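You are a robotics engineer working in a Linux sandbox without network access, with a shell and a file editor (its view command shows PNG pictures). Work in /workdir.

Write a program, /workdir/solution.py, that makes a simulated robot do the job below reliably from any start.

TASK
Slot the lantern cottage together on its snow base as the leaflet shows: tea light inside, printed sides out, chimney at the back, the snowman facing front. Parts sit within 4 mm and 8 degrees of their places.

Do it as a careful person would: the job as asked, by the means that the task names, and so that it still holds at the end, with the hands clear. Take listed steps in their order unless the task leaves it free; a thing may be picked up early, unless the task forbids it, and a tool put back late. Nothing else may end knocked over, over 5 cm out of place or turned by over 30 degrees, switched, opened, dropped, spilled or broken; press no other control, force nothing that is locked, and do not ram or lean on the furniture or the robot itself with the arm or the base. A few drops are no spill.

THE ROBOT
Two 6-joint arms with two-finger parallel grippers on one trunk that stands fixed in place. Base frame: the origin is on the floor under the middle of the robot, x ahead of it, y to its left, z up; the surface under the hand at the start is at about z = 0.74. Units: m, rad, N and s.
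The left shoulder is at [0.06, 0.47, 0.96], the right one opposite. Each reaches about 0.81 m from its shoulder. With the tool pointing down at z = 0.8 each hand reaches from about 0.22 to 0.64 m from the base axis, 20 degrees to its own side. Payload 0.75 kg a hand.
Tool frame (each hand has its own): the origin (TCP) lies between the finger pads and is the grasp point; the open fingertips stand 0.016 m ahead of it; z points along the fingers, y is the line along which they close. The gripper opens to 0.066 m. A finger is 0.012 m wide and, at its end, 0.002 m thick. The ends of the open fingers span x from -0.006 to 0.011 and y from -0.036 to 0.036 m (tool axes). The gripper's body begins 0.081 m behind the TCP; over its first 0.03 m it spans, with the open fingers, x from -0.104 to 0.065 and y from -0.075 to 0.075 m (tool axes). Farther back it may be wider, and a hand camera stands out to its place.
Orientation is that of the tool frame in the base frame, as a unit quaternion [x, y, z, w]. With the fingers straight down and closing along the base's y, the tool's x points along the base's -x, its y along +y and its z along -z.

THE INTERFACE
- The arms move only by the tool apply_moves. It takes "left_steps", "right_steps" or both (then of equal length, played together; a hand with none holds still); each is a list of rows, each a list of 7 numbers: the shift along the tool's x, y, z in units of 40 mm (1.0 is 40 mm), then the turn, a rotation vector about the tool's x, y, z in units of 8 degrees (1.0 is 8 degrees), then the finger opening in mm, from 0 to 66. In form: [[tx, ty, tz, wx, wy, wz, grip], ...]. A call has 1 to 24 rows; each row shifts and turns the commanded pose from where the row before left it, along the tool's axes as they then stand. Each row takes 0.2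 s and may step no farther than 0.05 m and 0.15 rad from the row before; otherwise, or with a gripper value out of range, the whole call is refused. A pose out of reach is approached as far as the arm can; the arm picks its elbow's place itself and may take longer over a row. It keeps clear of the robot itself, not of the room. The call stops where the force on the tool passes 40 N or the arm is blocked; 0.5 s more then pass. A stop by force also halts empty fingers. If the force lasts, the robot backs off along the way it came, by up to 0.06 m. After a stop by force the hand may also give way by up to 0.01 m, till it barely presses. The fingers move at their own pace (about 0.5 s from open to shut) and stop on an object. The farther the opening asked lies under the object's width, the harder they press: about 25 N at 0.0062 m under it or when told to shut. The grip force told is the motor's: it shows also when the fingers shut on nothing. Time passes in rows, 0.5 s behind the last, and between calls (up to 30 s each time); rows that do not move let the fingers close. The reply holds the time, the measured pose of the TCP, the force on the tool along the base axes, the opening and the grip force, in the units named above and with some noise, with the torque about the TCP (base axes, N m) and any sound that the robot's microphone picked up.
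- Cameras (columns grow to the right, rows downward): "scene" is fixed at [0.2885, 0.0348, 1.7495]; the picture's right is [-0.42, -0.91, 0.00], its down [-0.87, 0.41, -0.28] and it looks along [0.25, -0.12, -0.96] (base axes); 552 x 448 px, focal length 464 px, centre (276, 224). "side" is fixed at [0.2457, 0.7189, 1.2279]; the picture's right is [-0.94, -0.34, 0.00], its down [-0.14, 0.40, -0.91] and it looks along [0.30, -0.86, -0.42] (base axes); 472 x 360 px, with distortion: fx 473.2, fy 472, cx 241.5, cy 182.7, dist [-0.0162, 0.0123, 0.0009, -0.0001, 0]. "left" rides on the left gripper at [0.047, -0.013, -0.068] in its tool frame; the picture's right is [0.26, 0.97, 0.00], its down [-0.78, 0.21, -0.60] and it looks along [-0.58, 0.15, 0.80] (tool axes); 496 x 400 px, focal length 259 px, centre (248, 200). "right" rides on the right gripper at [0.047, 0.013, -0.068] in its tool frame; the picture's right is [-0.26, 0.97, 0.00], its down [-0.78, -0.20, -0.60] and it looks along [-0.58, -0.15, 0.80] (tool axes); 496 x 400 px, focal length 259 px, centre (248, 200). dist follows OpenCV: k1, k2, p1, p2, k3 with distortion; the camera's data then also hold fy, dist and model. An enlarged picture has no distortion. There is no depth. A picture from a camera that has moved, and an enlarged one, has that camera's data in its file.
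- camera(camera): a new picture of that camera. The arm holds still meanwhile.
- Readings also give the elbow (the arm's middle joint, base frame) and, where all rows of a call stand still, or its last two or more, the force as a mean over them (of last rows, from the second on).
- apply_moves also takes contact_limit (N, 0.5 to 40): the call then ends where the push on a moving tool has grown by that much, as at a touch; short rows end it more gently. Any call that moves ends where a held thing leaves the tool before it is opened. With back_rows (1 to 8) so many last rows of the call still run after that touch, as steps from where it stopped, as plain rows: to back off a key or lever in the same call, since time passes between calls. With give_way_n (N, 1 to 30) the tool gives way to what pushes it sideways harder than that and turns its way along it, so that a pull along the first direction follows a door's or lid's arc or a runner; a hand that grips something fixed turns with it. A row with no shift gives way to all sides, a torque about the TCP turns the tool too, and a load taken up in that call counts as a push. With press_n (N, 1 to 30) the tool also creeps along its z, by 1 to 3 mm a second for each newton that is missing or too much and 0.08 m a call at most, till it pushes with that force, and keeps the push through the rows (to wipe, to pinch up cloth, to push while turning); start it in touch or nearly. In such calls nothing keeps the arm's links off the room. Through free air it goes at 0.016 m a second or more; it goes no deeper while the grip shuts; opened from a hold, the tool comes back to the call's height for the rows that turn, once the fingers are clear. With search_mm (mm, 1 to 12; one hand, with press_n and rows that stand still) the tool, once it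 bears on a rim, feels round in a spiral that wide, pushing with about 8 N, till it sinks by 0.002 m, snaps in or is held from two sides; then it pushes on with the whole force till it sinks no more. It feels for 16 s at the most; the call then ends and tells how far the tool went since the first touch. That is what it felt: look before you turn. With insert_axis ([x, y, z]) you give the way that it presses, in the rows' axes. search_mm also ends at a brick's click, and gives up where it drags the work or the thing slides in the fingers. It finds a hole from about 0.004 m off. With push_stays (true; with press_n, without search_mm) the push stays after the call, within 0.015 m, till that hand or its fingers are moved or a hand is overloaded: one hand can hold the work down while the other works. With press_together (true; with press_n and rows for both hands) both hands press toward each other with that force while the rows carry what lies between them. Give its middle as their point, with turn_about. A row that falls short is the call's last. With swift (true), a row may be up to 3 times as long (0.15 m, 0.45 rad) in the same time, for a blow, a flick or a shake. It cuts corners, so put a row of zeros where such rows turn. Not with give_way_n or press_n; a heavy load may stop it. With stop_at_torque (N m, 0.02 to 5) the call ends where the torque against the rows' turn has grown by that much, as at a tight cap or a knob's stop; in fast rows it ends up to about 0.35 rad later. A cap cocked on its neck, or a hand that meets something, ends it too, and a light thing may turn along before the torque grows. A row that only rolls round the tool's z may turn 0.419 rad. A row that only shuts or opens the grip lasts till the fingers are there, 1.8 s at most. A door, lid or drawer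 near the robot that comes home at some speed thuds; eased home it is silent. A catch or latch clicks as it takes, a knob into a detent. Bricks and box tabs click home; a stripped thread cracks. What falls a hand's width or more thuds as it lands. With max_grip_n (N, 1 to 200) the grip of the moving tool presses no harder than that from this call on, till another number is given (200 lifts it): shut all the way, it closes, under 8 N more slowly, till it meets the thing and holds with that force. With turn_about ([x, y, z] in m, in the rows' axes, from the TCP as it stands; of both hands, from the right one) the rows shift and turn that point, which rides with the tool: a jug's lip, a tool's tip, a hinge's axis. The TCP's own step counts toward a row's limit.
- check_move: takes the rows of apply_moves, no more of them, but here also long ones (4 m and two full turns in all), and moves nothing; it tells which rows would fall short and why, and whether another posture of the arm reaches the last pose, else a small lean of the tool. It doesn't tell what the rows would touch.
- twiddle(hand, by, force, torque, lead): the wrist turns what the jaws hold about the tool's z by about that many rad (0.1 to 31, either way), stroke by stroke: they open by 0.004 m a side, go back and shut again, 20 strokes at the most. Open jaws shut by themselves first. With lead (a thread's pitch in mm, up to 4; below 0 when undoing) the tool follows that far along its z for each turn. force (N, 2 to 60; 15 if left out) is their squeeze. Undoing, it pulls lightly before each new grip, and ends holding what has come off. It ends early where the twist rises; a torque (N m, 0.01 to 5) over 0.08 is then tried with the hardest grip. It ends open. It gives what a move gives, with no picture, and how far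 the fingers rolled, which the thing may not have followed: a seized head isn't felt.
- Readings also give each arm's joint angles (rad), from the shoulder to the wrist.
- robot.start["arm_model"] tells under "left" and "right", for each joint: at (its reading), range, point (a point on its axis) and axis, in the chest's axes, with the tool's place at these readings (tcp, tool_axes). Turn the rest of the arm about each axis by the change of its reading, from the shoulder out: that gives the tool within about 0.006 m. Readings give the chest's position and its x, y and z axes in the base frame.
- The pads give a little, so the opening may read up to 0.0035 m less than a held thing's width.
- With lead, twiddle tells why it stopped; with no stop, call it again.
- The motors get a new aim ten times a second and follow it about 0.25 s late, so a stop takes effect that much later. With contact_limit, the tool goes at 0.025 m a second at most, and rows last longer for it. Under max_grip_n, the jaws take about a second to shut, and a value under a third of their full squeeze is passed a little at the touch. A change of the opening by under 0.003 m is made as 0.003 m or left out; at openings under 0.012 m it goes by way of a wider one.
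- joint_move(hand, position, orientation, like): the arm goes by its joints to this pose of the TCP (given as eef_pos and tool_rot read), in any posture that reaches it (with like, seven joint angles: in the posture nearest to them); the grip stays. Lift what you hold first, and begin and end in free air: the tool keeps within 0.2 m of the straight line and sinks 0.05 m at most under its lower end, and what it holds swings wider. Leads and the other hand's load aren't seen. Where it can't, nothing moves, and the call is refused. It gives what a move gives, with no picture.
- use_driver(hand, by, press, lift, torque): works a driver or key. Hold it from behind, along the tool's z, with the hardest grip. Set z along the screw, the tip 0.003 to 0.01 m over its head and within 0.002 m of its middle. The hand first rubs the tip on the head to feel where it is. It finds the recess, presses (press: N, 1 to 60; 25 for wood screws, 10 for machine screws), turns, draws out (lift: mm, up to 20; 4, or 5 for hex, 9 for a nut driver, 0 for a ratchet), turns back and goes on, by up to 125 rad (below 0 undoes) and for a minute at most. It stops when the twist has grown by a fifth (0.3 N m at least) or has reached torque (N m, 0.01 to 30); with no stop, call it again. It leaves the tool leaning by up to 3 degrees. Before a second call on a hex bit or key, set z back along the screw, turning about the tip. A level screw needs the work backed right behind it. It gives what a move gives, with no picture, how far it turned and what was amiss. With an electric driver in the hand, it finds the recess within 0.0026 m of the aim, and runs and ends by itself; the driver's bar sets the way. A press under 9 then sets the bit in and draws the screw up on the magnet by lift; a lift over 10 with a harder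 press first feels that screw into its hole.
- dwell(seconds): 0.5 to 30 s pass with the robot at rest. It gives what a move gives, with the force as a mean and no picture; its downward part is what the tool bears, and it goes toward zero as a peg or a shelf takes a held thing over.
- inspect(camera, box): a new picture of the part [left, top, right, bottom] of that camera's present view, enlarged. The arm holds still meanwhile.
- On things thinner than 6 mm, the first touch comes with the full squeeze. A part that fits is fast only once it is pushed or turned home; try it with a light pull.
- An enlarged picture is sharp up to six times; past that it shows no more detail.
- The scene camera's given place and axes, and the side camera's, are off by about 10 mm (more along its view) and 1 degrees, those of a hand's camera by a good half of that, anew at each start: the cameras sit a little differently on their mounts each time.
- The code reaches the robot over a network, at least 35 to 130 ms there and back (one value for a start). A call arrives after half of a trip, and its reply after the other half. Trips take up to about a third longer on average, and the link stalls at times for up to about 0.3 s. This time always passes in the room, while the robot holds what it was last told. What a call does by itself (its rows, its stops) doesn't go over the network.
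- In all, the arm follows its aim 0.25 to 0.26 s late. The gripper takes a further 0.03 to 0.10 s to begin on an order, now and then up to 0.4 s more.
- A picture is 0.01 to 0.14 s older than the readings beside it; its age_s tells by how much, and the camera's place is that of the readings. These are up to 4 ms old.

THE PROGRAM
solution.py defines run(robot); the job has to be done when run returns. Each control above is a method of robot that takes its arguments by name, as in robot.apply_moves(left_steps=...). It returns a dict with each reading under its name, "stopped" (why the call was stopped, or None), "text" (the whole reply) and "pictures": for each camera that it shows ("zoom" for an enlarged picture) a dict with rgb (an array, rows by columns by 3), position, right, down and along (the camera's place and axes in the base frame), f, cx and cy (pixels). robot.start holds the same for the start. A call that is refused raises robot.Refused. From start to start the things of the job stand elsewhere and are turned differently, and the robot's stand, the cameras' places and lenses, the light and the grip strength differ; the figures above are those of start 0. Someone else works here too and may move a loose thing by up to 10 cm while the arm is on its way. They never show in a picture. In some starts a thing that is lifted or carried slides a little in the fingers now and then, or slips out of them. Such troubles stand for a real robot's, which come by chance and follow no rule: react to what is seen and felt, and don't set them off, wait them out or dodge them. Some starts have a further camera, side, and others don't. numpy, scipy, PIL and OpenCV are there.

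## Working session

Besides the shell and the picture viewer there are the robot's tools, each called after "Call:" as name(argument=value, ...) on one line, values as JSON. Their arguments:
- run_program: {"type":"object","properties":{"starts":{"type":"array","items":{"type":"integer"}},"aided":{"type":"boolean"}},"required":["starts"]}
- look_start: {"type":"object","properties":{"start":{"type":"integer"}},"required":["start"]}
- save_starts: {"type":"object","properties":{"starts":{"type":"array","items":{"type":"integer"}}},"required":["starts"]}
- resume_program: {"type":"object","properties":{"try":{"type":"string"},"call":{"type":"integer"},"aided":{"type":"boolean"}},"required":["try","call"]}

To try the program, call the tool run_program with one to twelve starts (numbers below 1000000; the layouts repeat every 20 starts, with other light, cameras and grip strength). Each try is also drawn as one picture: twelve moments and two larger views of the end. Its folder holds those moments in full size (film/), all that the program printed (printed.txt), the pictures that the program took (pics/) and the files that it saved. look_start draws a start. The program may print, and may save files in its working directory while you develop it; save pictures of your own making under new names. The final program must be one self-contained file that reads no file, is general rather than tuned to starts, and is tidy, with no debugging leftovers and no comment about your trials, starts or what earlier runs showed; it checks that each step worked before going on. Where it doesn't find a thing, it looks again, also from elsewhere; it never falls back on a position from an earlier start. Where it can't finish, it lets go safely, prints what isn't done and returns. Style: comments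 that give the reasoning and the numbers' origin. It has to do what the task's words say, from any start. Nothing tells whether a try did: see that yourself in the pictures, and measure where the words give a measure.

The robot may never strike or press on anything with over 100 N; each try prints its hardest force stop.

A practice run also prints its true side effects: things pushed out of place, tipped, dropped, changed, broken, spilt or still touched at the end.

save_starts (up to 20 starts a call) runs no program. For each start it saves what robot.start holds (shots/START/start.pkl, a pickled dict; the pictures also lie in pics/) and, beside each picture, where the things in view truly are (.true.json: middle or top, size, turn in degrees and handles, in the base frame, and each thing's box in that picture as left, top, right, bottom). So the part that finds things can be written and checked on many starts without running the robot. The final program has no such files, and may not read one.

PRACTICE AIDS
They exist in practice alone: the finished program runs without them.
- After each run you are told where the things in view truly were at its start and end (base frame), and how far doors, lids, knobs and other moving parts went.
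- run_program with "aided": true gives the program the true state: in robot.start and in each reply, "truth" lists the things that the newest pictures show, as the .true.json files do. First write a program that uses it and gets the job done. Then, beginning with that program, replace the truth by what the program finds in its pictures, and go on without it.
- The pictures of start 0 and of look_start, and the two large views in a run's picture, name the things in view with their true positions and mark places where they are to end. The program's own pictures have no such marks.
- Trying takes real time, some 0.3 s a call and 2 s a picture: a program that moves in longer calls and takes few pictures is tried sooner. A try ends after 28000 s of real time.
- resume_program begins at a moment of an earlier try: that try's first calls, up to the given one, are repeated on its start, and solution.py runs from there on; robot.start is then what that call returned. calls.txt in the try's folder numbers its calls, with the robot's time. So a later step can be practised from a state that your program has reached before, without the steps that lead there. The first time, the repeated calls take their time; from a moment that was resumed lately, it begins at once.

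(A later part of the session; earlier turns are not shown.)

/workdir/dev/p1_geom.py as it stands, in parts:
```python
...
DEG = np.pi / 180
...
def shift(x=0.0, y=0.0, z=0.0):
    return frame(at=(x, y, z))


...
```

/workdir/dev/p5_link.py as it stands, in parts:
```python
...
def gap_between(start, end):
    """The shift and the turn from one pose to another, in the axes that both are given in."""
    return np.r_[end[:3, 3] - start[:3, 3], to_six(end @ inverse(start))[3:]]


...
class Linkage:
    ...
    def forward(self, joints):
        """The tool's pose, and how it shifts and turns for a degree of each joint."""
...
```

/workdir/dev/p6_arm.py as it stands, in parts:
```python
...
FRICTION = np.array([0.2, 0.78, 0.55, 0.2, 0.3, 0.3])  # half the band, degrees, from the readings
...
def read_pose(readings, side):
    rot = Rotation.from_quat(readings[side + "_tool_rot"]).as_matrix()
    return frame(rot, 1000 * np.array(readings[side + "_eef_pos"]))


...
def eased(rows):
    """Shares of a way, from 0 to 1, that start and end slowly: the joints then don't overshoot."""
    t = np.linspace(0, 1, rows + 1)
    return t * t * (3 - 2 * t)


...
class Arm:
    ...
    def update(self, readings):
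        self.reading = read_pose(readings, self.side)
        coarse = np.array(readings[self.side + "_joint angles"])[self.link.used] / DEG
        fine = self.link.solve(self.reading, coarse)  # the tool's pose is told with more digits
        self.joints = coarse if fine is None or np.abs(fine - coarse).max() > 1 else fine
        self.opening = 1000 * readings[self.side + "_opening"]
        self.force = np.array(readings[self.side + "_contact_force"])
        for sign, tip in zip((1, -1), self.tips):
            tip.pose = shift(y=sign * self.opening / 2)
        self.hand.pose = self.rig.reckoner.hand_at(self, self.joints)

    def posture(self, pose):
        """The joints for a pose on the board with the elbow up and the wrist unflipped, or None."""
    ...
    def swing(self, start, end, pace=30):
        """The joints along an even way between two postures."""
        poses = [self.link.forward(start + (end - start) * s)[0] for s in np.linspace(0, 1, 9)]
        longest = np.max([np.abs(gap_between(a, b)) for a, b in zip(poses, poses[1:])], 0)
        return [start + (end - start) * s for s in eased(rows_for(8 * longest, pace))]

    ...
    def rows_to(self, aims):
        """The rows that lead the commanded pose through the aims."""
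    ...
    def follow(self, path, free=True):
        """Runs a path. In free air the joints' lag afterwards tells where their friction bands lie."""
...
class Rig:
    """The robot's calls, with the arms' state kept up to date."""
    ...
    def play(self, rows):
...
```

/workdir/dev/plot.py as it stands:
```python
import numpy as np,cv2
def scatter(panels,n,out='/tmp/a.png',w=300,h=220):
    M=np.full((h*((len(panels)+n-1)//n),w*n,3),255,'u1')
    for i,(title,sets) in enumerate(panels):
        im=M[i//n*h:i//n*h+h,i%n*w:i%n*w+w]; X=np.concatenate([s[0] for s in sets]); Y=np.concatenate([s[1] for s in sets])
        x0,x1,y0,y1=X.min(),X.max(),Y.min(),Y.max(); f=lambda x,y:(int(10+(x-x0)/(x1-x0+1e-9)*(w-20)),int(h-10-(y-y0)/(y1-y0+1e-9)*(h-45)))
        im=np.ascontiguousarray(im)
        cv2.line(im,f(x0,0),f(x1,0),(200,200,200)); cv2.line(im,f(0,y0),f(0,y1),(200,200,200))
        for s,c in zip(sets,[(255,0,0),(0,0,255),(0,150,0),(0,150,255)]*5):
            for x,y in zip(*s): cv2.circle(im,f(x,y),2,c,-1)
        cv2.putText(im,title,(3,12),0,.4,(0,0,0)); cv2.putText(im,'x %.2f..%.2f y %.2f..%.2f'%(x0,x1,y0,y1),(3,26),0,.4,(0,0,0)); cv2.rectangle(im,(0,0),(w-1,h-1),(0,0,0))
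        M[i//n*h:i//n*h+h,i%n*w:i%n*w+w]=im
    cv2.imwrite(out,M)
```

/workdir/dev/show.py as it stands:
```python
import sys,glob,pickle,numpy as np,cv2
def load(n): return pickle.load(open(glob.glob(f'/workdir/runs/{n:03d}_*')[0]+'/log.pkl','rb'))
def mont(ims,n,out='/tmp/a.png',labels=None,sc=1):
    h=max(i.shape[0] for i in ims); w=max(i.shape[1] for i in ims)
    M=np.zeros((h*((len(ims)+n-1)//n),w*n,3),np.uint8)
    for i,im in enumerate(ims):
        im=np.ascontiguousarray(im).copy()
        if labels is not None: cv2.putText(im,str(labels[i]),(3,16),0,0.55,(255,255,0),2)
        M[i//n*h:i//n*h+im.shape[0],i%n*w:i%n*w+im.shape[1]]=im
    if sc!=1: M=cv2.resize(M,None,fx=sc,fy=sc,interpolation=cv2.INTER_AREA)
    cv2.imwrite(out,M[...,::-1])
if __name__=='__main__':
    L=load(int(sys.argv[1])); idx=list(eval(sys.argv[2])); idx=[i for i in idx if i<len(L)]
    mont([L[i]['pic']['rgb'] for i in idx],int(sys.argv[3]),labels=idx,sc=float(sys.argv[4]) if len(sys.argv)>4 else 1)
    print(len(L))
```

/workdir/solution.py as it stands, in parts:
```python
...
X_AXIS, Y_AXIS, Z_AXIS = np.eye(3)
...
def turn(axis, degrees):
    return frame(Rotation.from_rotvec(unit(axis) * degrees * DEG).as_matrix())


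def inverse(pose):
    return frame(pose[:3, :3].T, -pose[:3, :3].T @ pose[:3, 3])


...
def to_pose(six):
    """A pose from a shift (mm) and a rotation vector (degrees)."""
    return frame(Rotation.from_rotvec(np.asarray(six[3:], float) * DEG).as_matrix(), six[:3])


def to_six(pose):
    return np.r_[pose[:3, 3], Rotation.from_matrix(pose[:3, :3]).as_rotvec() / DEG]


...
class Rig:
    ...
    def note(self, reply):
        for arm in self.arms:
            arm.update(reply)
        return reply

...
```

View /tmp/a.png

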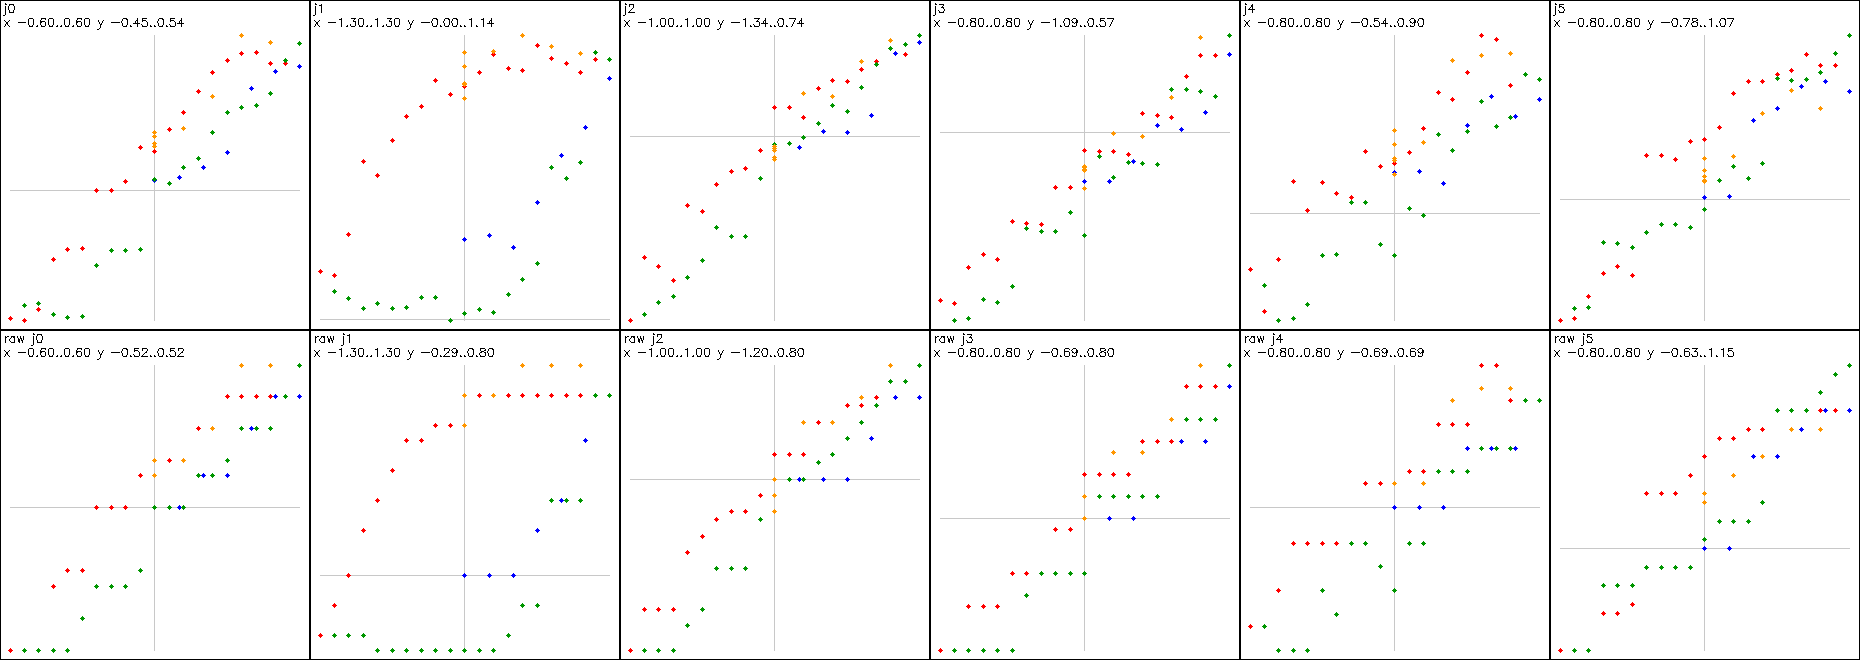

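```bash
cd /workdir; cat > /tmp/t.py <<'EOF'
exec(open('/workdir/dev/dv.py').read())
model,log=pickle.load(open(f'/workdir/runs/011_start0/log.pkl','rb'))
u=2*np.pi/4096
for h in('left','right'):
    L=Linkage(model[h],shift(0,0,960)); Q=np.array([r[h+'_joint angles'] for c,r in log])[:,L.used]
    ph=np.exp(2j*np.pi*Q/u).mean(0); print(np.abs(ph),np.angle(ph)/2/np.pi)
    for name,QQ in(('raw',Q),('snap',np.rint(Q/u)*u)):
        F=[gap_between(L.forward(q/DEG)[0],read_pose(r,h)) for q,(c,r) in zip(QQ,log)]; print(name,np.std(F,0))
EOF
python3 /tmp/t.py
```

```text
[0.17 0.14 0.12 0.17 0.11 0.14] [ 0.44 -0.02 -0.25  0.45  0.06  0.11]
raw [0.29 0.28 0.34 0.06 0.07 0.07]
snap [0.32 0.28 0.35 0.07 0.08 0.07]
[0.08 0.01 0.14 0.15 0.03 0.12] [ 0.08  0.29 -0.21  0.21 -0.44 -0.48]
raw [0.25 0.25 0.3  0.05 0.07 0.07]
snap [0.32 0.32 0.38 0.05 0.08 0.08]
```

```bash
cd /workdir; cat > /tmp/t.py <<'EOF'
exec(open('/workdir/dev/dv.py').read())
np.set_printoptions(precision=3)
model,log=pickle.load(open(f'/workdir/runs/011_start0/log.pkl','rb'))
h='right'
L=Linkage(model[h],shift(0,0,960)); Q=np.array([r[h+'_joint angles'] for c,r in log])[:,L.used]
us=np.linspace(1.2e-3,2.5e-3,200000)
for j in range(6):
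    m=np.abs(np.exp(2j*np.pi*Q[:,j][None]/us[:,None]).mean(1)); k=m.argmax(); print(j,us[k]*1000,m[k],np.angle(np.exp(2j*np.pi*Q[:,j]/us[k]).mean())/2/np.pi)
R=np.array([l[2] for l in load(13)])
for j in range(6): print(np.unique(np.rint(R[:,j]*1000)).astype(int))
EOF
python3 /tmp/t.py
```

```text
0 2.3537752688763445 0.5130160443066084 -0.4776704942423693
1 2.329224646123231 0.6024482904078299 0.13092544977887394
2 1.7450992254961273 0.5409082735038766 0.14408141061536034
3 2.348094240471202 0.5325379968416718 0.005383333375665677
4 2.3403462017310086 0.6192315398294552 0.27425463431320757
5 2.341295206476033 0.5716656866840406 0.008678515380385703
[719 721 723 724 728 730 731 733 735 737]
[475 476 478 480 483 485 487 489 490 492 494]
[1330 1333 1335 1340 1342 1344 1346 1347 1349 1351 1353 1354 1356 1358 1360 1361 1363 1365]
[-21 -17 -16 -14 -10  -9  -7  -5  -3  -2   0   3   5]
[1297 1299 1300 1302 1304 1306 1309 1311 1312 1314 1316 1318 1319 1321]
[-857 -853 -852 -850 -848 -846 -845 -843 -841 -840 -838 -836 -834 -833 -831 -829 -827 -826]
```

```bash
cd /workdir; python3 - <<'EOF'
s=open('dev/p6_arm.py').read()
old=s[s.index("        coarse = np.array(readings"):s.index("        self.opening = 1000")]
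new='''        # The joints are told to 0.1 degrees; the tool's pose, told to 0.1 mm, refines them.
        coarse = np.array(readings[self.side + "_joint angles"])[self.link.used] / DEG
        tool, slopes = self.link.forward(coarse)
        weights = np.array([3, 3, 3, 0.4, 0.4, 0.4])
        self.joints = coarse + np.linalg.lstsq(np.r_[slopes * weights[:, None], np.eye(6)], np.r_[
            gap_between(tool, self.reading) * weights, np.zeros(6)], rcond=None)[0]
'''
s=s.replace(old,new).replace("[3, 3, 3, 0.4, 0.4, 0.4]","[0.4, 0.4, 0.4, 0.5, 0.5, 0.5]")
open('dev/p6_arm.py','w').write(s)
EOF
cat > dev/e3.py <<'EOF'
import pickle
np.set_printoptions(precision=2,suppress=True,linewidth=170)
def down(x,y,z,yaw): return shift(x,y,z)@turn(Z_AXIS,yaw)@turn(Y_AXIS,180)
def run(robot):
    rig=Rig(robot,shift(420,0,750)); log=[]; arm=rig.right; rng=np.random.default_rng(0)
    arm.follow(arm.swing(arm.joints,arm.posture(down(20,-100,170,90))))
    pt=shift(z=80); q0=arm.joints.copy(); sag=arm.sag.copy()
    for name,mask in(('three',np.array([0,1,0,1,-1,0])),('five',np.array([1,1,1,1,-1,0]))):
      for amp,prof in((.7,[1]),(.7,[.5,1]),(.7,eased(4)[1:]),(1.3,[.5,1]),(1.3,[.25,.5,.75,1])):
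        E=[];X=[]
        for k in range(7):
            q=q0+rng.normal(size=6)*.12*np.abs(mask); a=q-amp*mask
            aims=[a+sag-FRICTION*mask]*2+[a+amp*mask*s+sag+FRICTION*mask for s in prof]
            rig.play({arm:arm.rows_to([arm.link.forward(x)[0] for x in aims])})
            E.append(arm.joints-q); X.append(gap_between(arm.link.forward(q)[0]@pt,arm.reading@pt)[:3])
        print(name,amp,len(prof),'mean',np.mean(E[1:],0),'std',np.std(E[1:],0),'xyz',np.std(X[1:],0))
EOF
cat dev/p[1-6]_*.py dev/e3.py > solution.py; python3 -c "import solution"
```

```text
(no output)
```

Call:
run_program(starts=[1])

```text
start 1: the program ran to its end; ended at 110 s after 71 calls; force stops 0; side effects: none; picture: runs/014_start1/film.png
truly, at the start (base frame, m): back gable middle [0.5, 0.245, 0.807], turned -90.0 degrees; door gable middle [0.5, 0.14, 0.807], turned -90.0 degrees; side wall middle [0.42, 0.245, 0.788], turned -90.0 degrees; side wall middle [0.42, 0.15, 0.788], turned -90.0 degrees; tall fir foot middle [0.5, -0.225, 0.786], turned -90.0 degrees; tall fir top middle [0.5, -0.32, 0.801], turned -90.0 degrees; short fir foot middle [0.42, -0.225, 0.78], turned -90.0 degrees; short fir top middle [0.42, -0.32, 0.791], turned -90.0 degrees; picket fence middle [0.33, -0.23, 0.774], turned -90.0 degrees; snowman middle [0.33, -0.32, 0.783], turned -90.0 degrees; battery tea light middle [0.302, 0.137, 0.767], turned -130.0 degrees; snowy roof middle [0.32, 0.23, 0.78], turned -90.0 degrees; chimney middle [0.317, -0.126, 0.764], turned 28.0 degrees; snow base middle [0.42, -0.04, 0.759], turned -90.0 degrees; blue project board middle [0.4, -0.04, 0.751], turned -90.0 degrees; leaflet middle [0.697, -0.025, 0.873], turned -84.0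 degrees
truly, at the end (base frame, m): back gable middle [0.5, 0.245, 0.807], turned -90.0 degrees; door gable middle [0.5, 0.14, 0.807], turned -90.0 degrees; side wall middle [0.42, 0.245, 0.788], turned -90.0 degrees; side wall middle [0.42, 0.15, 0.788], turned -90.0 degrees; tall fir foot middle [0.5, -0.225, 0.786], turned -90.0 degrees; tall fir top middle [0.5, -0.32, 0.801], turned -90.0 degrees; short fir foot middle [0.42, -0.225, 0.78], turned -90.0 degrees; short fir top middle [0.42, -0.32, 0.791], turned -90.0 degrees; picket fence middle [0.33, -0.23, 0.774], turned -90.0 degrees; snowman middle [0.33, -0.32, 0.783], turned -90.0 degrees; battery tea light middle [0.302, 0.137, 0.767], turned -130.0 degrees; snowy roof middle [0.32, 0.23, 0.78], turned -90.0 degrees; chimney middle [0.317, -0.126, 0.764], turned 28.0 degrees; snow base middle [0.42, -0.04, 0.759], turned -90.0 degrees; blue project board middle [0.4, -0.04, 0.751], turned -90.0 degrees; leaflet middle [0.697, -0.025, 0.873], turned -84.0 degrees
three 0.7 1 mean [ 0.01  0.19 -0.32 -0.08  0.26 -0.04] std [0.01 0.1  0.07 0.14 0.14 0.01] xyz [0.88 0.79 1.04]
three 0.7 2 mean [-0.    0.04 -0.08 -0.06  0.12 -0.03] std [0.01 0.08 0.03 0.12 0.18 0.  ] xyz [0.99 0.65 0.71]
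three 0.7 4 mean [ 0.01  0.14 -0.22 -0.08  0.33 -0.19] std [0.02 0.09 0.03 0.04 0.17 0.12] xyz [0.77 0.68 0.84]
three 1.3 2 mean [ 0.02  0.33 -0.53 -0.09  0.54 -0.24] std [0.01 0.12 0.11 0.06 0.11 0.05] xyz [0.48 0.27 0.88]
three 1.3 4 mean [ 0.02  0.25 -0.58 -0.01  0.6  -0.2 ] std [0.01 0.14 0.17 0.04 0.25 0.  ] xyz [1.27 1.25 1.67]
five 0.7 1 mean [ 0.22  0.02 -0.17 -0.09  0.51 -0.07] std [0.08 0.14 0.25 0.17 0.22 0.03] xyz [0.22 0.56 0.54]
five 0.7 2 mean [ 0.19  0.2  -0.45 -0.05  0.6  -0.04] std [0.09 0.12 0.23 0.1  0.23 0.11] xyz [0.21 0.52 0.48]
five 0.7 4 mean [ 0.16  0.06 -0.12 -0.14  0.32  0.02] std [0.03 0.13 0.15 0.1  0.18 0.07] xyz [0.42 0.38 0.59]
five 1.3 2 mean [ 0.26  0.04 -0.13 -0.1   0.41 -0.01] std [0.07 0.07 0.15 0.09 0.18 0.05] xyz [0.49 0.63 0.52]
five 1.3 4 mean [ 0.12  0.27 -0.46 -0.1   0.67 -0.02] std [0.03 0.11 0.21 0.07 0.2  0.05] xyz [0.39 0.2  0.81]
```

```bash
cd /workdir; cat > dev/e3.py <<'EOF'
import pickle
np.set_printoptions(precision=2,suppress=True,linewidth=170)
def down(x,y,z,yaw): return shift(x,y,z)@turn(Z_AXIS,yaw)@turn(Y_AXIS,180)
def run(robot):
    rig=Rig(robot,shift(420,0,750)); log=[]; arm=rig.right; rng=np.random.default_rng(0)
    arm.follow(arm.swing(arm.joints,arm.posture(down(20,-100,170,90))))
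    q0=arm.joints.copy(); a=q0+arm.sag
    for j,st in((0,.04),(2,.07),(3,.08),(4,.08),(5,.12),(1,.09)):
        own=[]; b=arm.joints.copy(); a0=a.copy()
        for d in [1]*22+[-1]*(22 if j!=1 else 30):
            a[j]+=st*d
            rig.play({arm:arm.rows_to([arm.link.forward(a)[0]])}); own.append(np.r_[a[j]-a0[j],arm.joints-b])
        log.append((j,np.array(own)))
    pickle.dump(log,open('log.pkl','wb'))
EOF
cat dev/p[1-6]_*.py dev/e3.py > solution.py; python3 -c "import solution"
```

```text
(no output)
```

Call:
run_program(starts=[1])

```text
start 1: the program ran to its end; ended at 215 s after 273 calls; force stops 0; side effects: none; picture: runs/015_start1/film.png
truly, at the start (base frame, m): back gable middle [0.5, 0.245, 0.807], turned -90.0 degrees; door gable middle [0.5, 0.14, 0.807], turned -90.0 degrees; side wall middle [0.42, 0.245, 0.788], turned -90.0 degrees; side wall middle [0.42, 0.15, 0.788], turned -90.0 degrees; tall fir foot middle [0.5, -0.225, 0.786], turned -90.0 degrees; tall fir top middle [0.5, -0.32, 0.801], turned -90.0 degrees; short fir foot middle [0.42, -0.225, 0.78], turned -90.0 degrees; short fir top middle [0.42, -0.32, 0.791], turned -90.0 degrees; picket fence middle [0.33, -0.23, 0.774], turned -90.0 degrees; snowman middle [0.33, -0.32, 0.783], turned -90.0 degrees; battery tea light middle [0.302, 0.137, 0.767], turned -130.0 degrees; snowy roof middle [0.32, 0.23, 0.78], turned -90.0 degrees; chimney middle [0.317, -0.126, 0.764], turned 28.0 degrees; snow base middle [0.42, -0.04, 0.759], turned -90.0 degrees; blue project board middle [0.4, -0.04, 0.751], turned -90.0 degrees; leaflet middle [0.697, -0.025, 0.873], turned -84.0 degrees
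truly, at the end (base frame, m): back gable middle [0.5, 0.245, 0.807], turned -90.0 degrees; door gable middle [0.5, 0.14, 0.807], turned -90.0 degrees; side wall middle [0.42, 0.245, 0.788], turned -90.0 degrees; side wall middle [0.42, 0.15, 0.788], turned -90.0 degrees; tall fir foot middle [0.5, -0.225, 0.786], turned -90.0 degrees; tall fir top middle [0.5, -0.32, 0.801], turned -90.0 degrees; short fir foot middle [0.42, -0.225, 0.78], turned -90.0 degrees; short fir top middle [0.42, -0.32, 0.791], turned -90.0 degrees; picket fence middle [0.33, -0.23, 0.774], turned -90.0 degrees; snowman middle [0.33, -0.32, 0.783], turned -90.0 degrees; battery tea light middle [0.302, 0.137, 0.767], turned -130.0 degrees; snowy roof middle [0.32, 0.23, 0.78], turned -90.0 degrees; chimney middle [0.317, -0.126, 0.764], turned 28.0 degrees; snow base middle [0.42, -0.04, 0.759], turned -90.0 degrees; blue project board middle [0.4, -0.04, 0.751], turned -90.0 degrees; leaflet middle [0.697, -0.025, 0.873], turned -84.0 degrees
```

```bash
cd /workdir; cat > /tmp/t.py <<'EOF'
exec(open('/workdir/dev/dv.py').read())
from plot import scatter
L=load(15); P=[]
for j,o in L:
    P.append((f'j{j}',[(o[:22,0],o[:22,1+j]),(o[22:,0],o[22:,1+j])]))
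for j,o in L:
    P.append((f'others while j{j}',[(np.arange(len(o)),o[:,1+k]) for k in range(5) if k!=j][:4]))
scatter(P,6,w=310,h=330)
EOF
python3 /tmp/t.py
```

```text
(no output)
```

View /tmp/a.png

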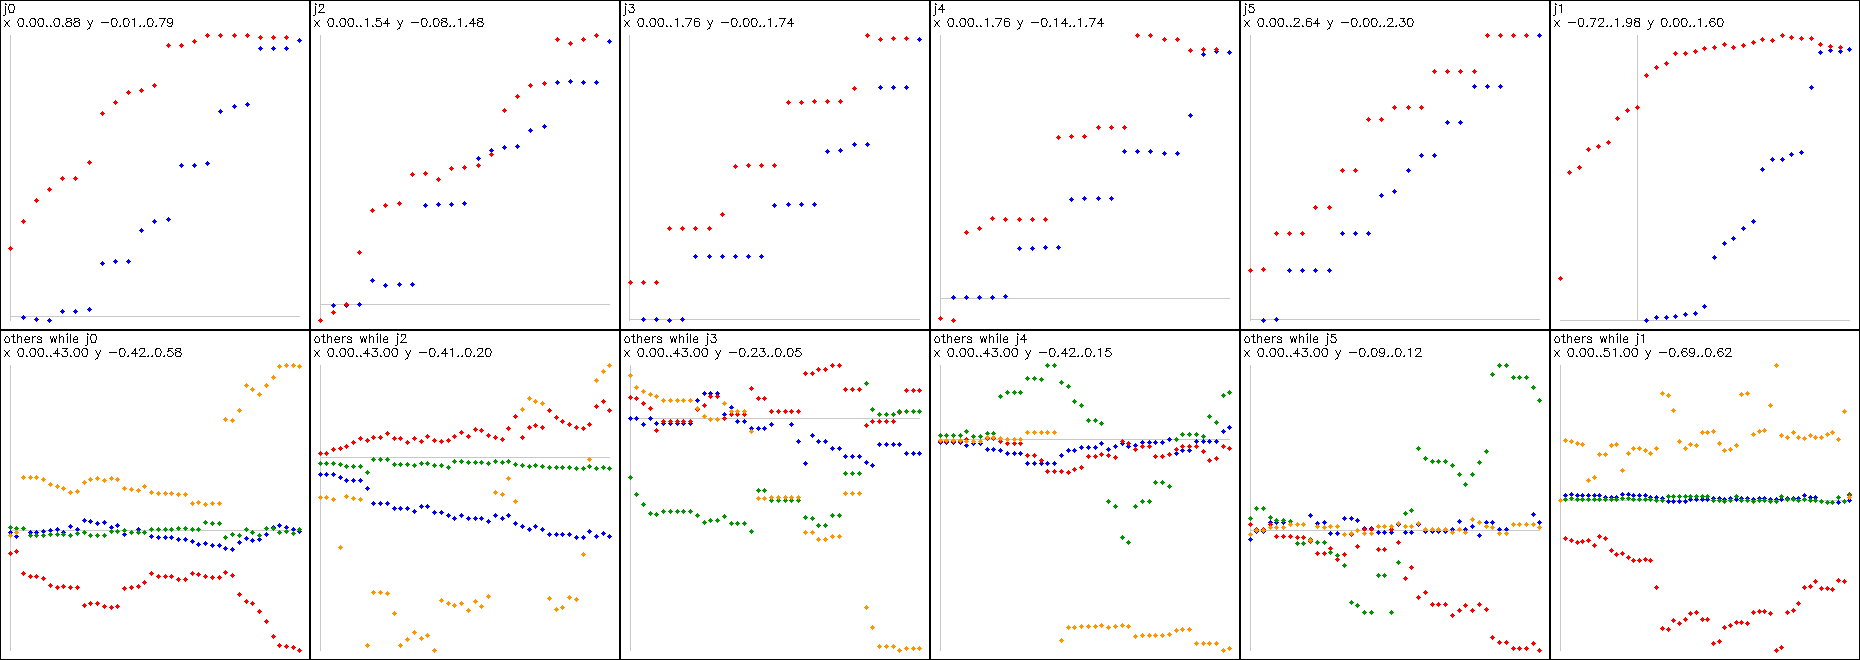

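```bash
cd /workdir; cat > dev/e3.py <<'EOF'
import pickle
np.set_printoptions(precision=2,suppress=True,linewidth=170)
def down(x,y,z,yaw): return shift(x,y,z)@turn(Z_AXIS,yaw)@turn(Y_AXIS,180)
def run(robot):
    rig=Rig(robot,shift(420,0,750)); log=[]; arm=rig.right; rng=np.random.default_rng(0)
    arm.follow(arm.swing(arm.joints,arm.posture(down(20,-100,150,90))))
    pt=shift(z=80); A=arm.aim.copy(); out=[]
    for name,up,prof in(('A',20,[.5,1]),('B',20,eased(5)[1:]),('C',20,[.3,.6,.8,1]),('D',20,[.5,.85,.925,1]),('E',20,[1])):
      for jit in (0,.7):
        X=[];Y=[]
        for k in range(7):
            B=shift(*(rng.normal(size=3)*jit))@A
            rig.play({arm:arm.rows_to([shift(z=up)@B]*2+[shift(z=up*(1-s))@B for s in prof])})
            r=arm.reading.copy(); X.append(gap_between(B@pt,r@pt)[:3])
            if jit:
                rig.play({arm:arm.rows_to([shift(z=-2)@B,shift(z=-4)@B])}); Y.append(gap_between(r@pt,arm.reading@pt)[:3])
        print(name,jit,'mean',np.mean(X[1:],0),'std',np.std(X[1:],0),*(('then',np.mean(Y,0),np.std(Y,0)) if jit else ()))
EOF
cat dev/p[1-6]_*.py dev/e3.py > solution.py; python3 -c "import solution"
```

```text
(no output)
```

Call:
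run_program(starts=[1])

```text
start 1: the program ran to its end; ended at 152 s after 106 calls; force stops 0; side effects: none; picture: runs/016_start1/film.png
truly, at the start (base frame, m): back gable middle [0.5, 0.245, 0.807], turned -90.0 degrees; door gable middle [0.5, 0.14, 0.807], turned -90.0 degrees; side wall middle [0.42, 0.245, 0.788], turned -90.0 degrees; side wall middle [0.42, 0.15, 0.788], turned -90.0 degrees; tall fir foot middle [0.5, -0.225, 0.786], turned -90.0 degrees; tall fir top middle [0.5, -0.32, 0.801], turned -90.0 degrees; short fir foot middle [0.42, -0.225, 0.78], turned -90.0 degrees; short fir top middle [0.42, -0.32, 0.791], turned -90.0 degrees; picket fence middle [0.33, -0.23, 0.774], turned -90.0 degrees; snowman middle [0.33, -0.32, 0.783], turned -90.0 degrees; battery tea light middle [0.302, 0.137, 0.767], turned -130.0 degrees; snowy roof middle [0.32, 0.23, 0.78], turned -90.0 degrees; chimney middle [0.317, -0.126, 0.764], turned 28.0 degrees; snow base middle [0.42, -0.04, 0.759], turned -90.0 degrees; blue project board middle [0.4, -0.04, 0.751], turned -90.0 degrees; leaflet middle [0.697, -0.025, 0.873], turned -84.0 degrees
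truly, at the end (base frame, m): back gable middle [0.5, 0.245, 0.807], turned -90.0 degrees; door gable middle [0.5, 0.14, 0.807], turned -90.0 degrees; side wall middle [0.42, 0.245, 0.788], turned -90.0 degrees; side wall middle [0.42, 0.15, 0.788], turned -90.0 degrees; tall fir foot middle [0.5, -0.225, 0.786], turned -90.0 degrees; tall fir top middle [0.5, -0.32, 0.801], turned -90.0 degrees; short fir foot middle [0.42, -0.225, 0.78], turned -90.0 degrees; short fir top middle [0.42, -0.32, 0.791], turned -90.0 degrees; picket fence middle [0.33, -0.23, 0.774], turned -90.0 degrees; snowman middle [0.33, -0.32, 0.783], turned -90.0 degrees; battery tea light middle [0.302, 0.137, 0.767], turned -130.0 degrees; snowy roof middle [0.32, 0.23, 0.78], turned -90.0 degrees; chimney middle [0.317, -0.126, 0.764], turned 28.0 degrees; snow base middle [0.42, -0.04, 0.759], turned -90.0 degrees; blue project board middle [0.4, -0.04, 0.751], turned -90.0 degrees; leaflet middle [0.697, -0.025, 0.873], turned -84.0 degrees
A 0 mean [ 3.57 -0.04  4.41] std [0.32 0.26 0.49]
A 0.7 mean [2.85 0.09 1.63] std [0.46 0.74 1.85] then [ 0.66  0.56 -2.51] [0.32 0.31 1.01]
B 0 mean [3.82 1.62 2.79] std [0.36 0.31 0.46]
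B 0.7 mean [ 4.03  2.02 -0.26] std [0.65 0.52 2.59] then [ 0.27  0.17 -3.04] [0.64 0.56 1.42]
C 0 mean [4.25 3.06 0.84] std [0.27 0.3  0.46]
C 0.7 mean [4.76 3.66 0.81] std [0.57 0.9  1.83] then [ 0.45  0.53 -2.11] [0.67 0.7  1.54]
D 0 mean [4.51 4.22 0.57] std [0.3  0.37 0.69]
D 0.7 mean [4.85 4.52 0.28] std [0.39 0.71 1.46] then [ 0.55  0.54 -2.31] [0.58 0.54 1.39]
E 0 mean [ 4.12  4.77 -0.21] std [0.66 0.49 1.22]
E 0.7 mean [ 3.67  4.86 -1.18] std [0.59 0.84 2.35] then [ 0.48  0.58 -1.85] [0.43 0.23 0.43]
```

```bash
cd /workdir; cat > dev/e3.py <<'EOF'
import pickle
np.set_printoptions(precision=2,suppress=True,linewidth=170)
def down(x,y,z,yaw): return shift(x,y,z)@turn(Z_AXIS,yaw)@turn(Y_AXIS,180)
def run(robot):
    rig=Rig(robot,shift(420,0,750)); log=[]; arm=rig.right; rng=np.random.default_rng(0)
    arm.follow(arm.swing(arm.joints,arm.posture(down(20,-100,150,90))))
    R0=arm.reading.copy()
    def call(shifts):
        r=rig.note(robot.apply_moves(right_steps=[[*map(float,s),0,0,0,66] for s in shifts])); return r
    U=[[0,0,-.5],[0,0,-.5],[0,0,0],[0,0,.5],[0,0,.25],[0,0,.25]]
    def series(name,f,n=16):
        X=[]
        for k in range(n):
            r=f(); X.append(gap_between(R0,arm.reading))
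        X=np.array(X); print(name)
        for i in (0,1,2,3,4): print('  ',np.round(X[:,i],1))
        return r
    series('updown',lambda:call(U))
    series('zero',lambda:call([[0,0,0]]),10)
    def rnd():
        d=rng.normal(size=(3,3))*.03
        return call([d[0],d[1],d[2],-d.sum(0)]+U)
    series('random in one call',rnd)
    def rnd2():
        d=rng.normal(size=3)*.03
        call([d]); return call([-d]+U)
    r=series('random in two calls',rnd2)
    print(r['text'])
EOF
cat dev/p[1-6]_*.py dev/e3.py > solution.py; python3 -c "import solution"
```

```text
(no output)
```

Call:
run_program(starts=[1])

```text
start 1: the program ran to its end; ended at 126 s after 75 calls; force stops 0; side effects: none; picture: runs/017_start1/film.png
truly, at the start (base frame, m): back gable middle [0.5, 0.245, 0.807], turned -90.0 degrees; door gable middle [0.5, 0.14, 0.807], turned -90.0 degrees; side wall middle [0.42, 0.245, 0.788], turned -90.0 degrees; side wall middle [0.42, 0.15, 0.788], turned -90.0 degrees; tall fir foot middle [0.5, -0.225, 0.786], turned -90.0 degrees; tall fir top middle [0.5, -0.32, 0.801], turned -90.0 degrees; short fir foot middle [0.42, -0.225, 0.78], turned -90.0 degrees; short fir top middle [0.42, -0.32, 0.791], turned -90.0 degrees; picket fence middle [0.33, -0.23, 0.774], turned -90.0 degrees; snowman middle [0.33, -0.32, 0.783], turned -90.0 degrees; battery tea light middle [0.302, 0.137, 0.767], turned -130.0 degrees; snowy roof middle [0.32, 0.23, 0.78], turned -90.0 degrees; chimney middle [0.317, -0.126, 0.764], turned 28.0 degrees; snow base middle [0.42, -0.04, 0.759], turned -90.0 degrees; blue project board middle [0.4, -0.04, 0.751], turned -90.0 degrees; leaflet middle [0.697, -0.025, 0.873], turned -84.0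 degrees
truly, at the end (base frame, m): back gable middle [0.5, 0.245, 0.807], turned -90.0 degrees; door gable middle [0.5, 0.14, 0.807], turned -90.0 degrees; side wall middle [0.42, 0.245, 0.788], turned -90.0 degrees; side wall middle [0.42, 0.15, 0.788], turned -90.0 degrees; tall fir foot middle [0.5, -0.225, 0.786], turned -90.0 degrees; tall fir top middle [0.5, -0.32, 0.801], turned -90.0 degrees; short fir foot middle [0.42, -0.225, 0.78], turned -90.0 degrees; short fir top middle [0.42, -0.32, 0.791], turned -90.0 degrees; picket fence middle [0.33, -0.23, 0.774], turned -90.0 degrees; snowman middle [0.33, -0.32, 0.783], turned -90.0 degrees; battery tea light middle [0.302, 0.137, 0.767], turned -130.0 degrees; snowy roof middle [0.32, 0.23, 0.78], turned -90.0 degrees; chimney middle [0.317, -0.126, 0.764], turned 28.0 degrees; snow base middle [0.42, -0.04, 0.759], turned -90.0 degrees; blue project board middle [0.4, -0.04, 0.751], turned -90.0 degrees; leaflet middle [0.697, -0.025, 0.873], turned -84.0 degrees
updown
   [1.7 2.  1.6 1.3 1.7 1.1 1.6 1.1 1.3 1.8 0.3 1.3 1.3 1.1 1.  1.1]
   [1.8 2.4 2.1 1.7 2.1 1.7 2.1 2.1 2.3 2.9 1.7 2.4 2.6 2.3 2.4 2.5]
   [3.6 4.3 3.5 2.1 3.5 1.8 3.3 2.7 3.1 4.1 1.3 3.2 3.3 2.4 2.8 2.9]
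   [0.4 0.5 0.4 0.3 0.3 0.3 0.4 0.3 0.4 0.5 0.2 0.4 0.4 0.3 0.3 0.4]
   [-0.4 -0.5 -0.4 -0.3 -0.3 -0.3 -0.4 -0.3 -0.4 -0.5 -0.2 -0.4 -0.4 -0.3 -0.3 -0.4]
zero
   [1.  0.9 0.8 0.8 0.6 0.6 0.5 0.5 0.5 0.5]
   [2.4 2.3 2.3 2.3 2.5 2.5 2.5 2.5 2.2 2.1]
   [2.4 2.2 2.  1.9 1.6 1.4 1.3 1.1 1.1 0.9]
   [0.3 0.3 0.3 0.3 0.2 0.2 0.2 0.2 0.2 0.2]
   [-0.3 -0.3 -0.3 -0.3 -0.2 -0.2 -0.2 -0.2 -0.2 -0.2]
random in one call
   [ 0.9  0.   0.2  0.   1.   0.9  0.8  0.7  0.5  0.9 -0.4  0.1 -0.7 -0.2  0.  -0.2]
   [2.5 3.2 2.7 2.5 2.4 2.3 2.2 2.2 2.2 2.5 3.  3.4 2.7 2.9 3.2 2.8]
   [ 2.   1.7  1.1  0.6  2.3  2.2  1.8  2.   1.7  2.   0.8  1.  -0.1  1.1  0.8  0.4]
   [ 0.3  0.2  0.2  0.2  0.2  0.2  0.2  0.2  0.2  0.2  0.2  0.2 -0.   0.2  0.2  0.2]
   [-0.3 -0.2 -0.2 -0.2 -0.2 -0.2 -0.2 -0.2 -0.2 -0.2 -0.2 -0.2  0.  -0.2 -0.2 -0.2]
random in two calls
   [ 0.6  0.5 -0.3 -0.1  0.   0.2  0.4  0.2  0.7  0.9  0.5  1.2  1.3  1.6  1.1  0.8]
   [3.6 3.4 2.6 2.8 2.8 3.  3.1 2.9 3.1 3.4 3.2 1.5 1.7 2.  1.8 1.6]
   [2.4 2.6 0.8 1.1 1.5 1.4 2.5 1.7 2.6 4.2 2.6 0.6 0.8 1.9 2.3 0.3]
   [0.3 0.3 0.2 0.2 0.2 0.3 0.3 0.2 0.3 0.4 0.3 0.2 0.2 0.3 0.2 0.2]
   [-0.3 -0.3 -0.2 -0.2 -0.2 -0.3 -0.3 -0.2 -0.3 -0.4 -0.3 -0.2 -0.2 -0.3 -0.2 -0.2]
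t: 126.1
left_eef_pos: [0.3382, 0.1006, 1.0385]
left_tool_rot: [0.003, 1.0, 0.008, -0.006]
left_contact_force: [0.1, -0.7, -0.2]
left_torque: [-0.01, 0.0, 0.02]
left_opening: 0.066
left_finger_force: 0.1
left_joint angles: [0.925, 0.382, 0.0, 1.114, 0.0, 1.665, 0.918]
left_elbow: [0.1611, 0.336, 1.2161]
right_eef_pos: [0.4437, -0.0979, 0.9013]
right_tool_rot: [0.71, -0.704, 0.004, -0.005]
right_contact_force: [3.0, 3.0, 2.5]
right_torque: [-0.18, 0.13, 0.02]
right_opening: 0.066
right_finger_force: 0.0
right_joint angles: [0.773, 0.691, 0.0, 1.052, -0.009, 1.388, -0.806]
right_elbow: [0.23, -0.3042, 1.1532]
right joints allow a turn about the tool's z of: [3.84, -2.269]
chest position: [-0.0, -0.0, 0.96]
chest axes: [[1.0, 0.0, 0.0], [0.0, 1.0, 0.0], [0.0, 0.0, 1.0]]
```

```bash
cd /workdir; head -c 2500 runs/017_start1/printed.txt
```

```text
updown
   [1.7 2.  1.6 1.3 1.7 1.1 1.6 1.1 1.3 1.8 0.3 1.3 1.3 1.1 1.  1.1]
   [1.8 2.4 2.1 1.7 2.1 1.7 2.1 2.1 2.3 2.9 1.7 2.4 2.6 2.3 2.4 2.5]
   [3.6 4.3 3.5 2.1 3.5 1.8 3.3 2.7 3.1 4.1 1.3 3.2 3.3 2.4 2.8 2.9]
   [0.4 0.5 0.4 0.3 0.3 0.3 0.4 0.3 0.4 0.5 0.2 0.4 0.4 0.3 0.3 0.4]
   [-0.4 -0.5 -0.4 -0.3 -0.3 -0.3 -0.4 -0.3 -0.4 -0.5 -0.2 -0.4 -0.4 -0.3 -0.3 -0.4]
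zero
   [1.  0.9 0.8 0.8 0.6 0.6 0.5 0.5 0.5 0.5]
   [2.4 2.3 2.3 2.3 2.5 2.5 2.5 2.5 2.2 2.1]
   [2.4 2.2 2.  1.9 1.6 1.4 1.3 1.1 1.1 0.9]
   [0.3 0.3 0.3 0.3 0.2 0.2 0.2 0.2 0.2 0.2]
   [-0.3 -0.3 -0.3 -0.3 -0.2 -0.2 -0.2 -0.2 -0.2 -0.2]
random in one call
   [ 0.9  0.   0.2  0.   1.   0.9  0.8  0.7  0.5  0.9 -0.4  0.1 -0.7 -0.2  0.  -0.2]
   [2.5 3.2 2.7 2.5 2.4 2.3 2.2 2.2 2.2 2.5 3.  3.4 2.7 2.9 3.2 2.8]
   [ 2.   1.7  1.1  0.6  2.3  2.2  1.8  2.   1.7  2.   0.8  1.  -0.1  1.1  0.8  0.4]
   [ 0.3  0.2  0.2  0.2  0.2  0.2  0.2  0.2  0.2  0.2  0.2  0.2 -0.   0.2  0.2  0.2]
   [-0.3 -0.2 -0.2 -0.2 -0.2 -0.2 -0.2 -0.2 -0.2 -0.2 -0.2 -0.2  0.  -0.2 -0.2 -0.2]
random in two calls
   [ 0.6  0.5 -0.3 -0.1  0.   0.2  0.4  0.2  0.7  0.9  0.5  1.2  1.3  1.6  1.1  0.8]
   [3.6 3.4 2.6 2.8 2.8 3.  3.1 2.9 3.1 3.4 3.2 1.5 1.7 2.  1.8 1.6]
   [2.4 2.6 0.8 1.1 1.5 1.4 2.5 1.7 2.6 4.2 2.6 0.6 0.8 1.9 2.3 0.3]
   [0.3 0.3 0.2 0.2 0.2 0.3 0.3 0.2 0.3 0.4 0.3 0.2 0.2 0.3 0.2 0.2]
   [-0.3 -0.3 -0.2 -0.2 -0.2 -0.3 -0.3 -0.2 -0.3 -0.4 -0.3 -0.2 -0.2 -0.3 -0.2 -0.2]
t: 126.1
left_eef_pos: [0.3382, 0.1006, 1.0385]
left_tool_rot: [0.003, 1.0, 0.008, -0.006]
left_contact_force: [0.1, -0.7, -0.2]
left_torque: [-0.01, 0.0, 0.02]
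left_opening: 0.066
left_finger_force: 0.1
left_joint angles: [0.925, 0.382, 0.0, 1.114, 0.0, 1.665, 0.918]
left_elbow: [0.1611, 0.336, 1.2161]
right_eef_pos: [0.4437, -0.0979, 0.9013]
right_tool_rot: [0.71, -0.704, 0.004, -0.005]
right_contact_force: [3.0, 3.0, 2.5]
right_torque: [-0.18, 0.13, 0.02]
right_opening: 0.066
right_finger_force: 0.0
right_joint angles: [0.773, 0.691, 0.0, 1.052, -0.009, 1.388, -0.806]
right_elbow: [0.23, -0.3042, 1.1532]
right joints allow a turn about the tool's z of: [3.84, -2.269]
chest position: [-0.0, -0.0, 0.96]
chest axes: [[1.0, 0.0, 0.0], [0.0, 1.0, 0.0], [0.0, 0.0, 1.0]]
```

```bash
cd /workdir; cat > dev/e3.py <<'EOF'
import pickle
np.set_printoptions(precision=2,suppress=True,linewidth=170)
def down(x,y,z,yaw): return shift(x,y,z)@turn(Z_AXIS,yaw)@turn(Y_AXIS,180)
def run(robot):
    rig=Rig(robot,shift(420,0,750)); log=[]; arm=rig.right; rng=np.random.default_rng(0)
    arm.follow(arm.swing(arm.joints,arm.posture(down(-40,-200,180,0))))
    def call(rows): rig.note(robot.apply_moves(right_steps=[[*map(float,s),66] for s in rows]))
    for name,row,n in(('x .004',[.004,0,0,0,0,0],5),('x .014',[-.014,0,0,0,0,0],2),('y .0014',[0,.0014,0,0,0,0],8),('wz .004',[0,0,0,0,0,.004],5),('wz .014',[0,0,0,0,0,-.014],3)):
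        R0=arm.reading.copy()
        for k in range(n): call([row]*24)
        print(name,to_six(inverse(R0)@arm.reading),'expected',np.array(row)*24*n*[40,40,40,8,8,8])
    # closed loops with turns
    for k in range(6):
        A=arm.aim.copy(); R0=arm.reading.copy()
        for j in range(4):
            rig.play({arm:arm.rows_to([A@to_pose(rng.normal(size=6)*[15,15,10,3,3,6]) for i in range(7)]+[A@shift(z=-25),A@shift(z=-12),A])})
        print('loop',to_six(inverse(R0)@arm.reading))
EOF
cat dev/p[1-6]_*.py dev/e3.py > solution.py; python3 -c "import solution"
```

```text
(no output)
```

Call:
run_program(starts=[1])

```text
start 1: the program ran to its end; ended at 208 s after 48 calls; force stops 0; side effects: none; picture: runs/018_start1/film.png
truly, at the start (base frame, m): back gable middle [0.5, 0.245, 0.807], turned -90.0 degrees; door gable middle [0.5, 0.14, 0.807], turned -90.0 degrees; side wall middle [0.42, 0.245, 0.788], turned -90.0 degrees; side wall middle [0.42, 0.15, 0.788], turned -90.0 degrees; tall fir foot middle [0.5, -0.225, 0.786], turned -90.0 degrees; tall fir top middle [0.5, -0.32, 0.801], turned -90.0 degrees; short fir foot middle [0.42, -0.225, 0.78], turned -90.0 degrees; short fir top middle [0.42, -0.32, 0.791], turned -90.0 degrees; picket fence middle [0.33, -0.23, 0.774], turned -90.0 degrees; snowman middle [0.33, -0.32, 0.783], turned -90.0 degrees; battery tea light middle [0.302, 0.137, 0.767], turned -130.0 degrees; snowy roof middle [0.32, 0.23, 0.78], turned -90.0 degrees; chimney middle [0.317, -0.126, 0.764], turned 28.0 degrees; snow base middle [0.42, -0.04, 0.759], turned -90.0 degrees; blue project board middle [0.4, -0.04, 0.751], turned -90.0 degrees; leaflet middle [0.697, -0.025, 0.873], turned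 -84.0 degrees
truly, at the end (base frame, m): back gable middle [0.5, 0.245, 0.807], turned -90.0 degrees; door gable middle [0.5, 0.14, 0.807], turned -90.0 degrees; side wall middle [0.42, 0.245, 0.788], turned -90.0 degrees; side wall middle [0.42, 0.15, 0.788], turned -90.0 degrees; tall fir foot middle [0.5, -0.225, 0.786], turned -90.0 degrees; tall fir top middle [0.5, -0.32, 0.801], turned -90.0 degrees; short fir foot middle [0.42, -0.225, 0.78], turned -90.0 degrees; short fir top middle [0.42, -0.32, 0.791], turned -90.0 degrees; picket fence middle [0.33, -0.23, 0.774], turned -90.0 degrees; snowman middle [0.33, -0.32, 0.783], turned -90.0 degrees; battery tea light middle [0.302, 0.137, 0.767], turned -130.0 degrees; snowy roof middle [0.32, 0.23, 0.78], turned -90.0 degrees; chimney middle [0.317, -0.126, 0.764], turned 28.0 degrees; snow base middle [0.42, -0.04, 0.759], turned -90.0 degrees; blue project board middle [0.4, -0.04, 0.751], turned -90.0 degrees; leaflet middle [0.697, -0.025, 0.873], turned -84.0 degrees
x .004 [23.58 -0.49  8.75  0.8   0.8  -0.  ] expected [19.2  0.   0.   0.   0.   0. ]
x .014 [-24.62   0.04  -5.5   -0.57  -0.69   0.  ] expected [-26.88   0.     0.     0.     0.     0.  ]
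y .0014 [-2.16 17.7  -0.59  0.11 -0.   -0.11] expected [ 0.   10.75  0.    0.    0.    0.  ]
wz .004 [-0.5   1.1   0.28 -0.12  0.02  3.44] expected [0.   0.   0.   0.   0.   3.84]
wz .014 [ 0.02  0.3   0.3   0.02  0.08 -7.34] expected [ 0.    0.    0.    0.    0.   -8.06]
loop [-1.51  0.18 -1.71  0.01 -0.12 -0.57]
loop [ 0.73  1.04 -2.11 -0.1  -0.46  0.12]
loop [ 0.47  0.56  2.79  0.22  0.24 -0.46]
loop [-0.03 -0.82 -1.09 -0.1  -0.23  0.92]
loop [ 0.54  0.72 -2.11 -0.23 -0.01 -0.34]
loop [-0.22  0.18 -0.8  -0.    0.11 -0.11]
```

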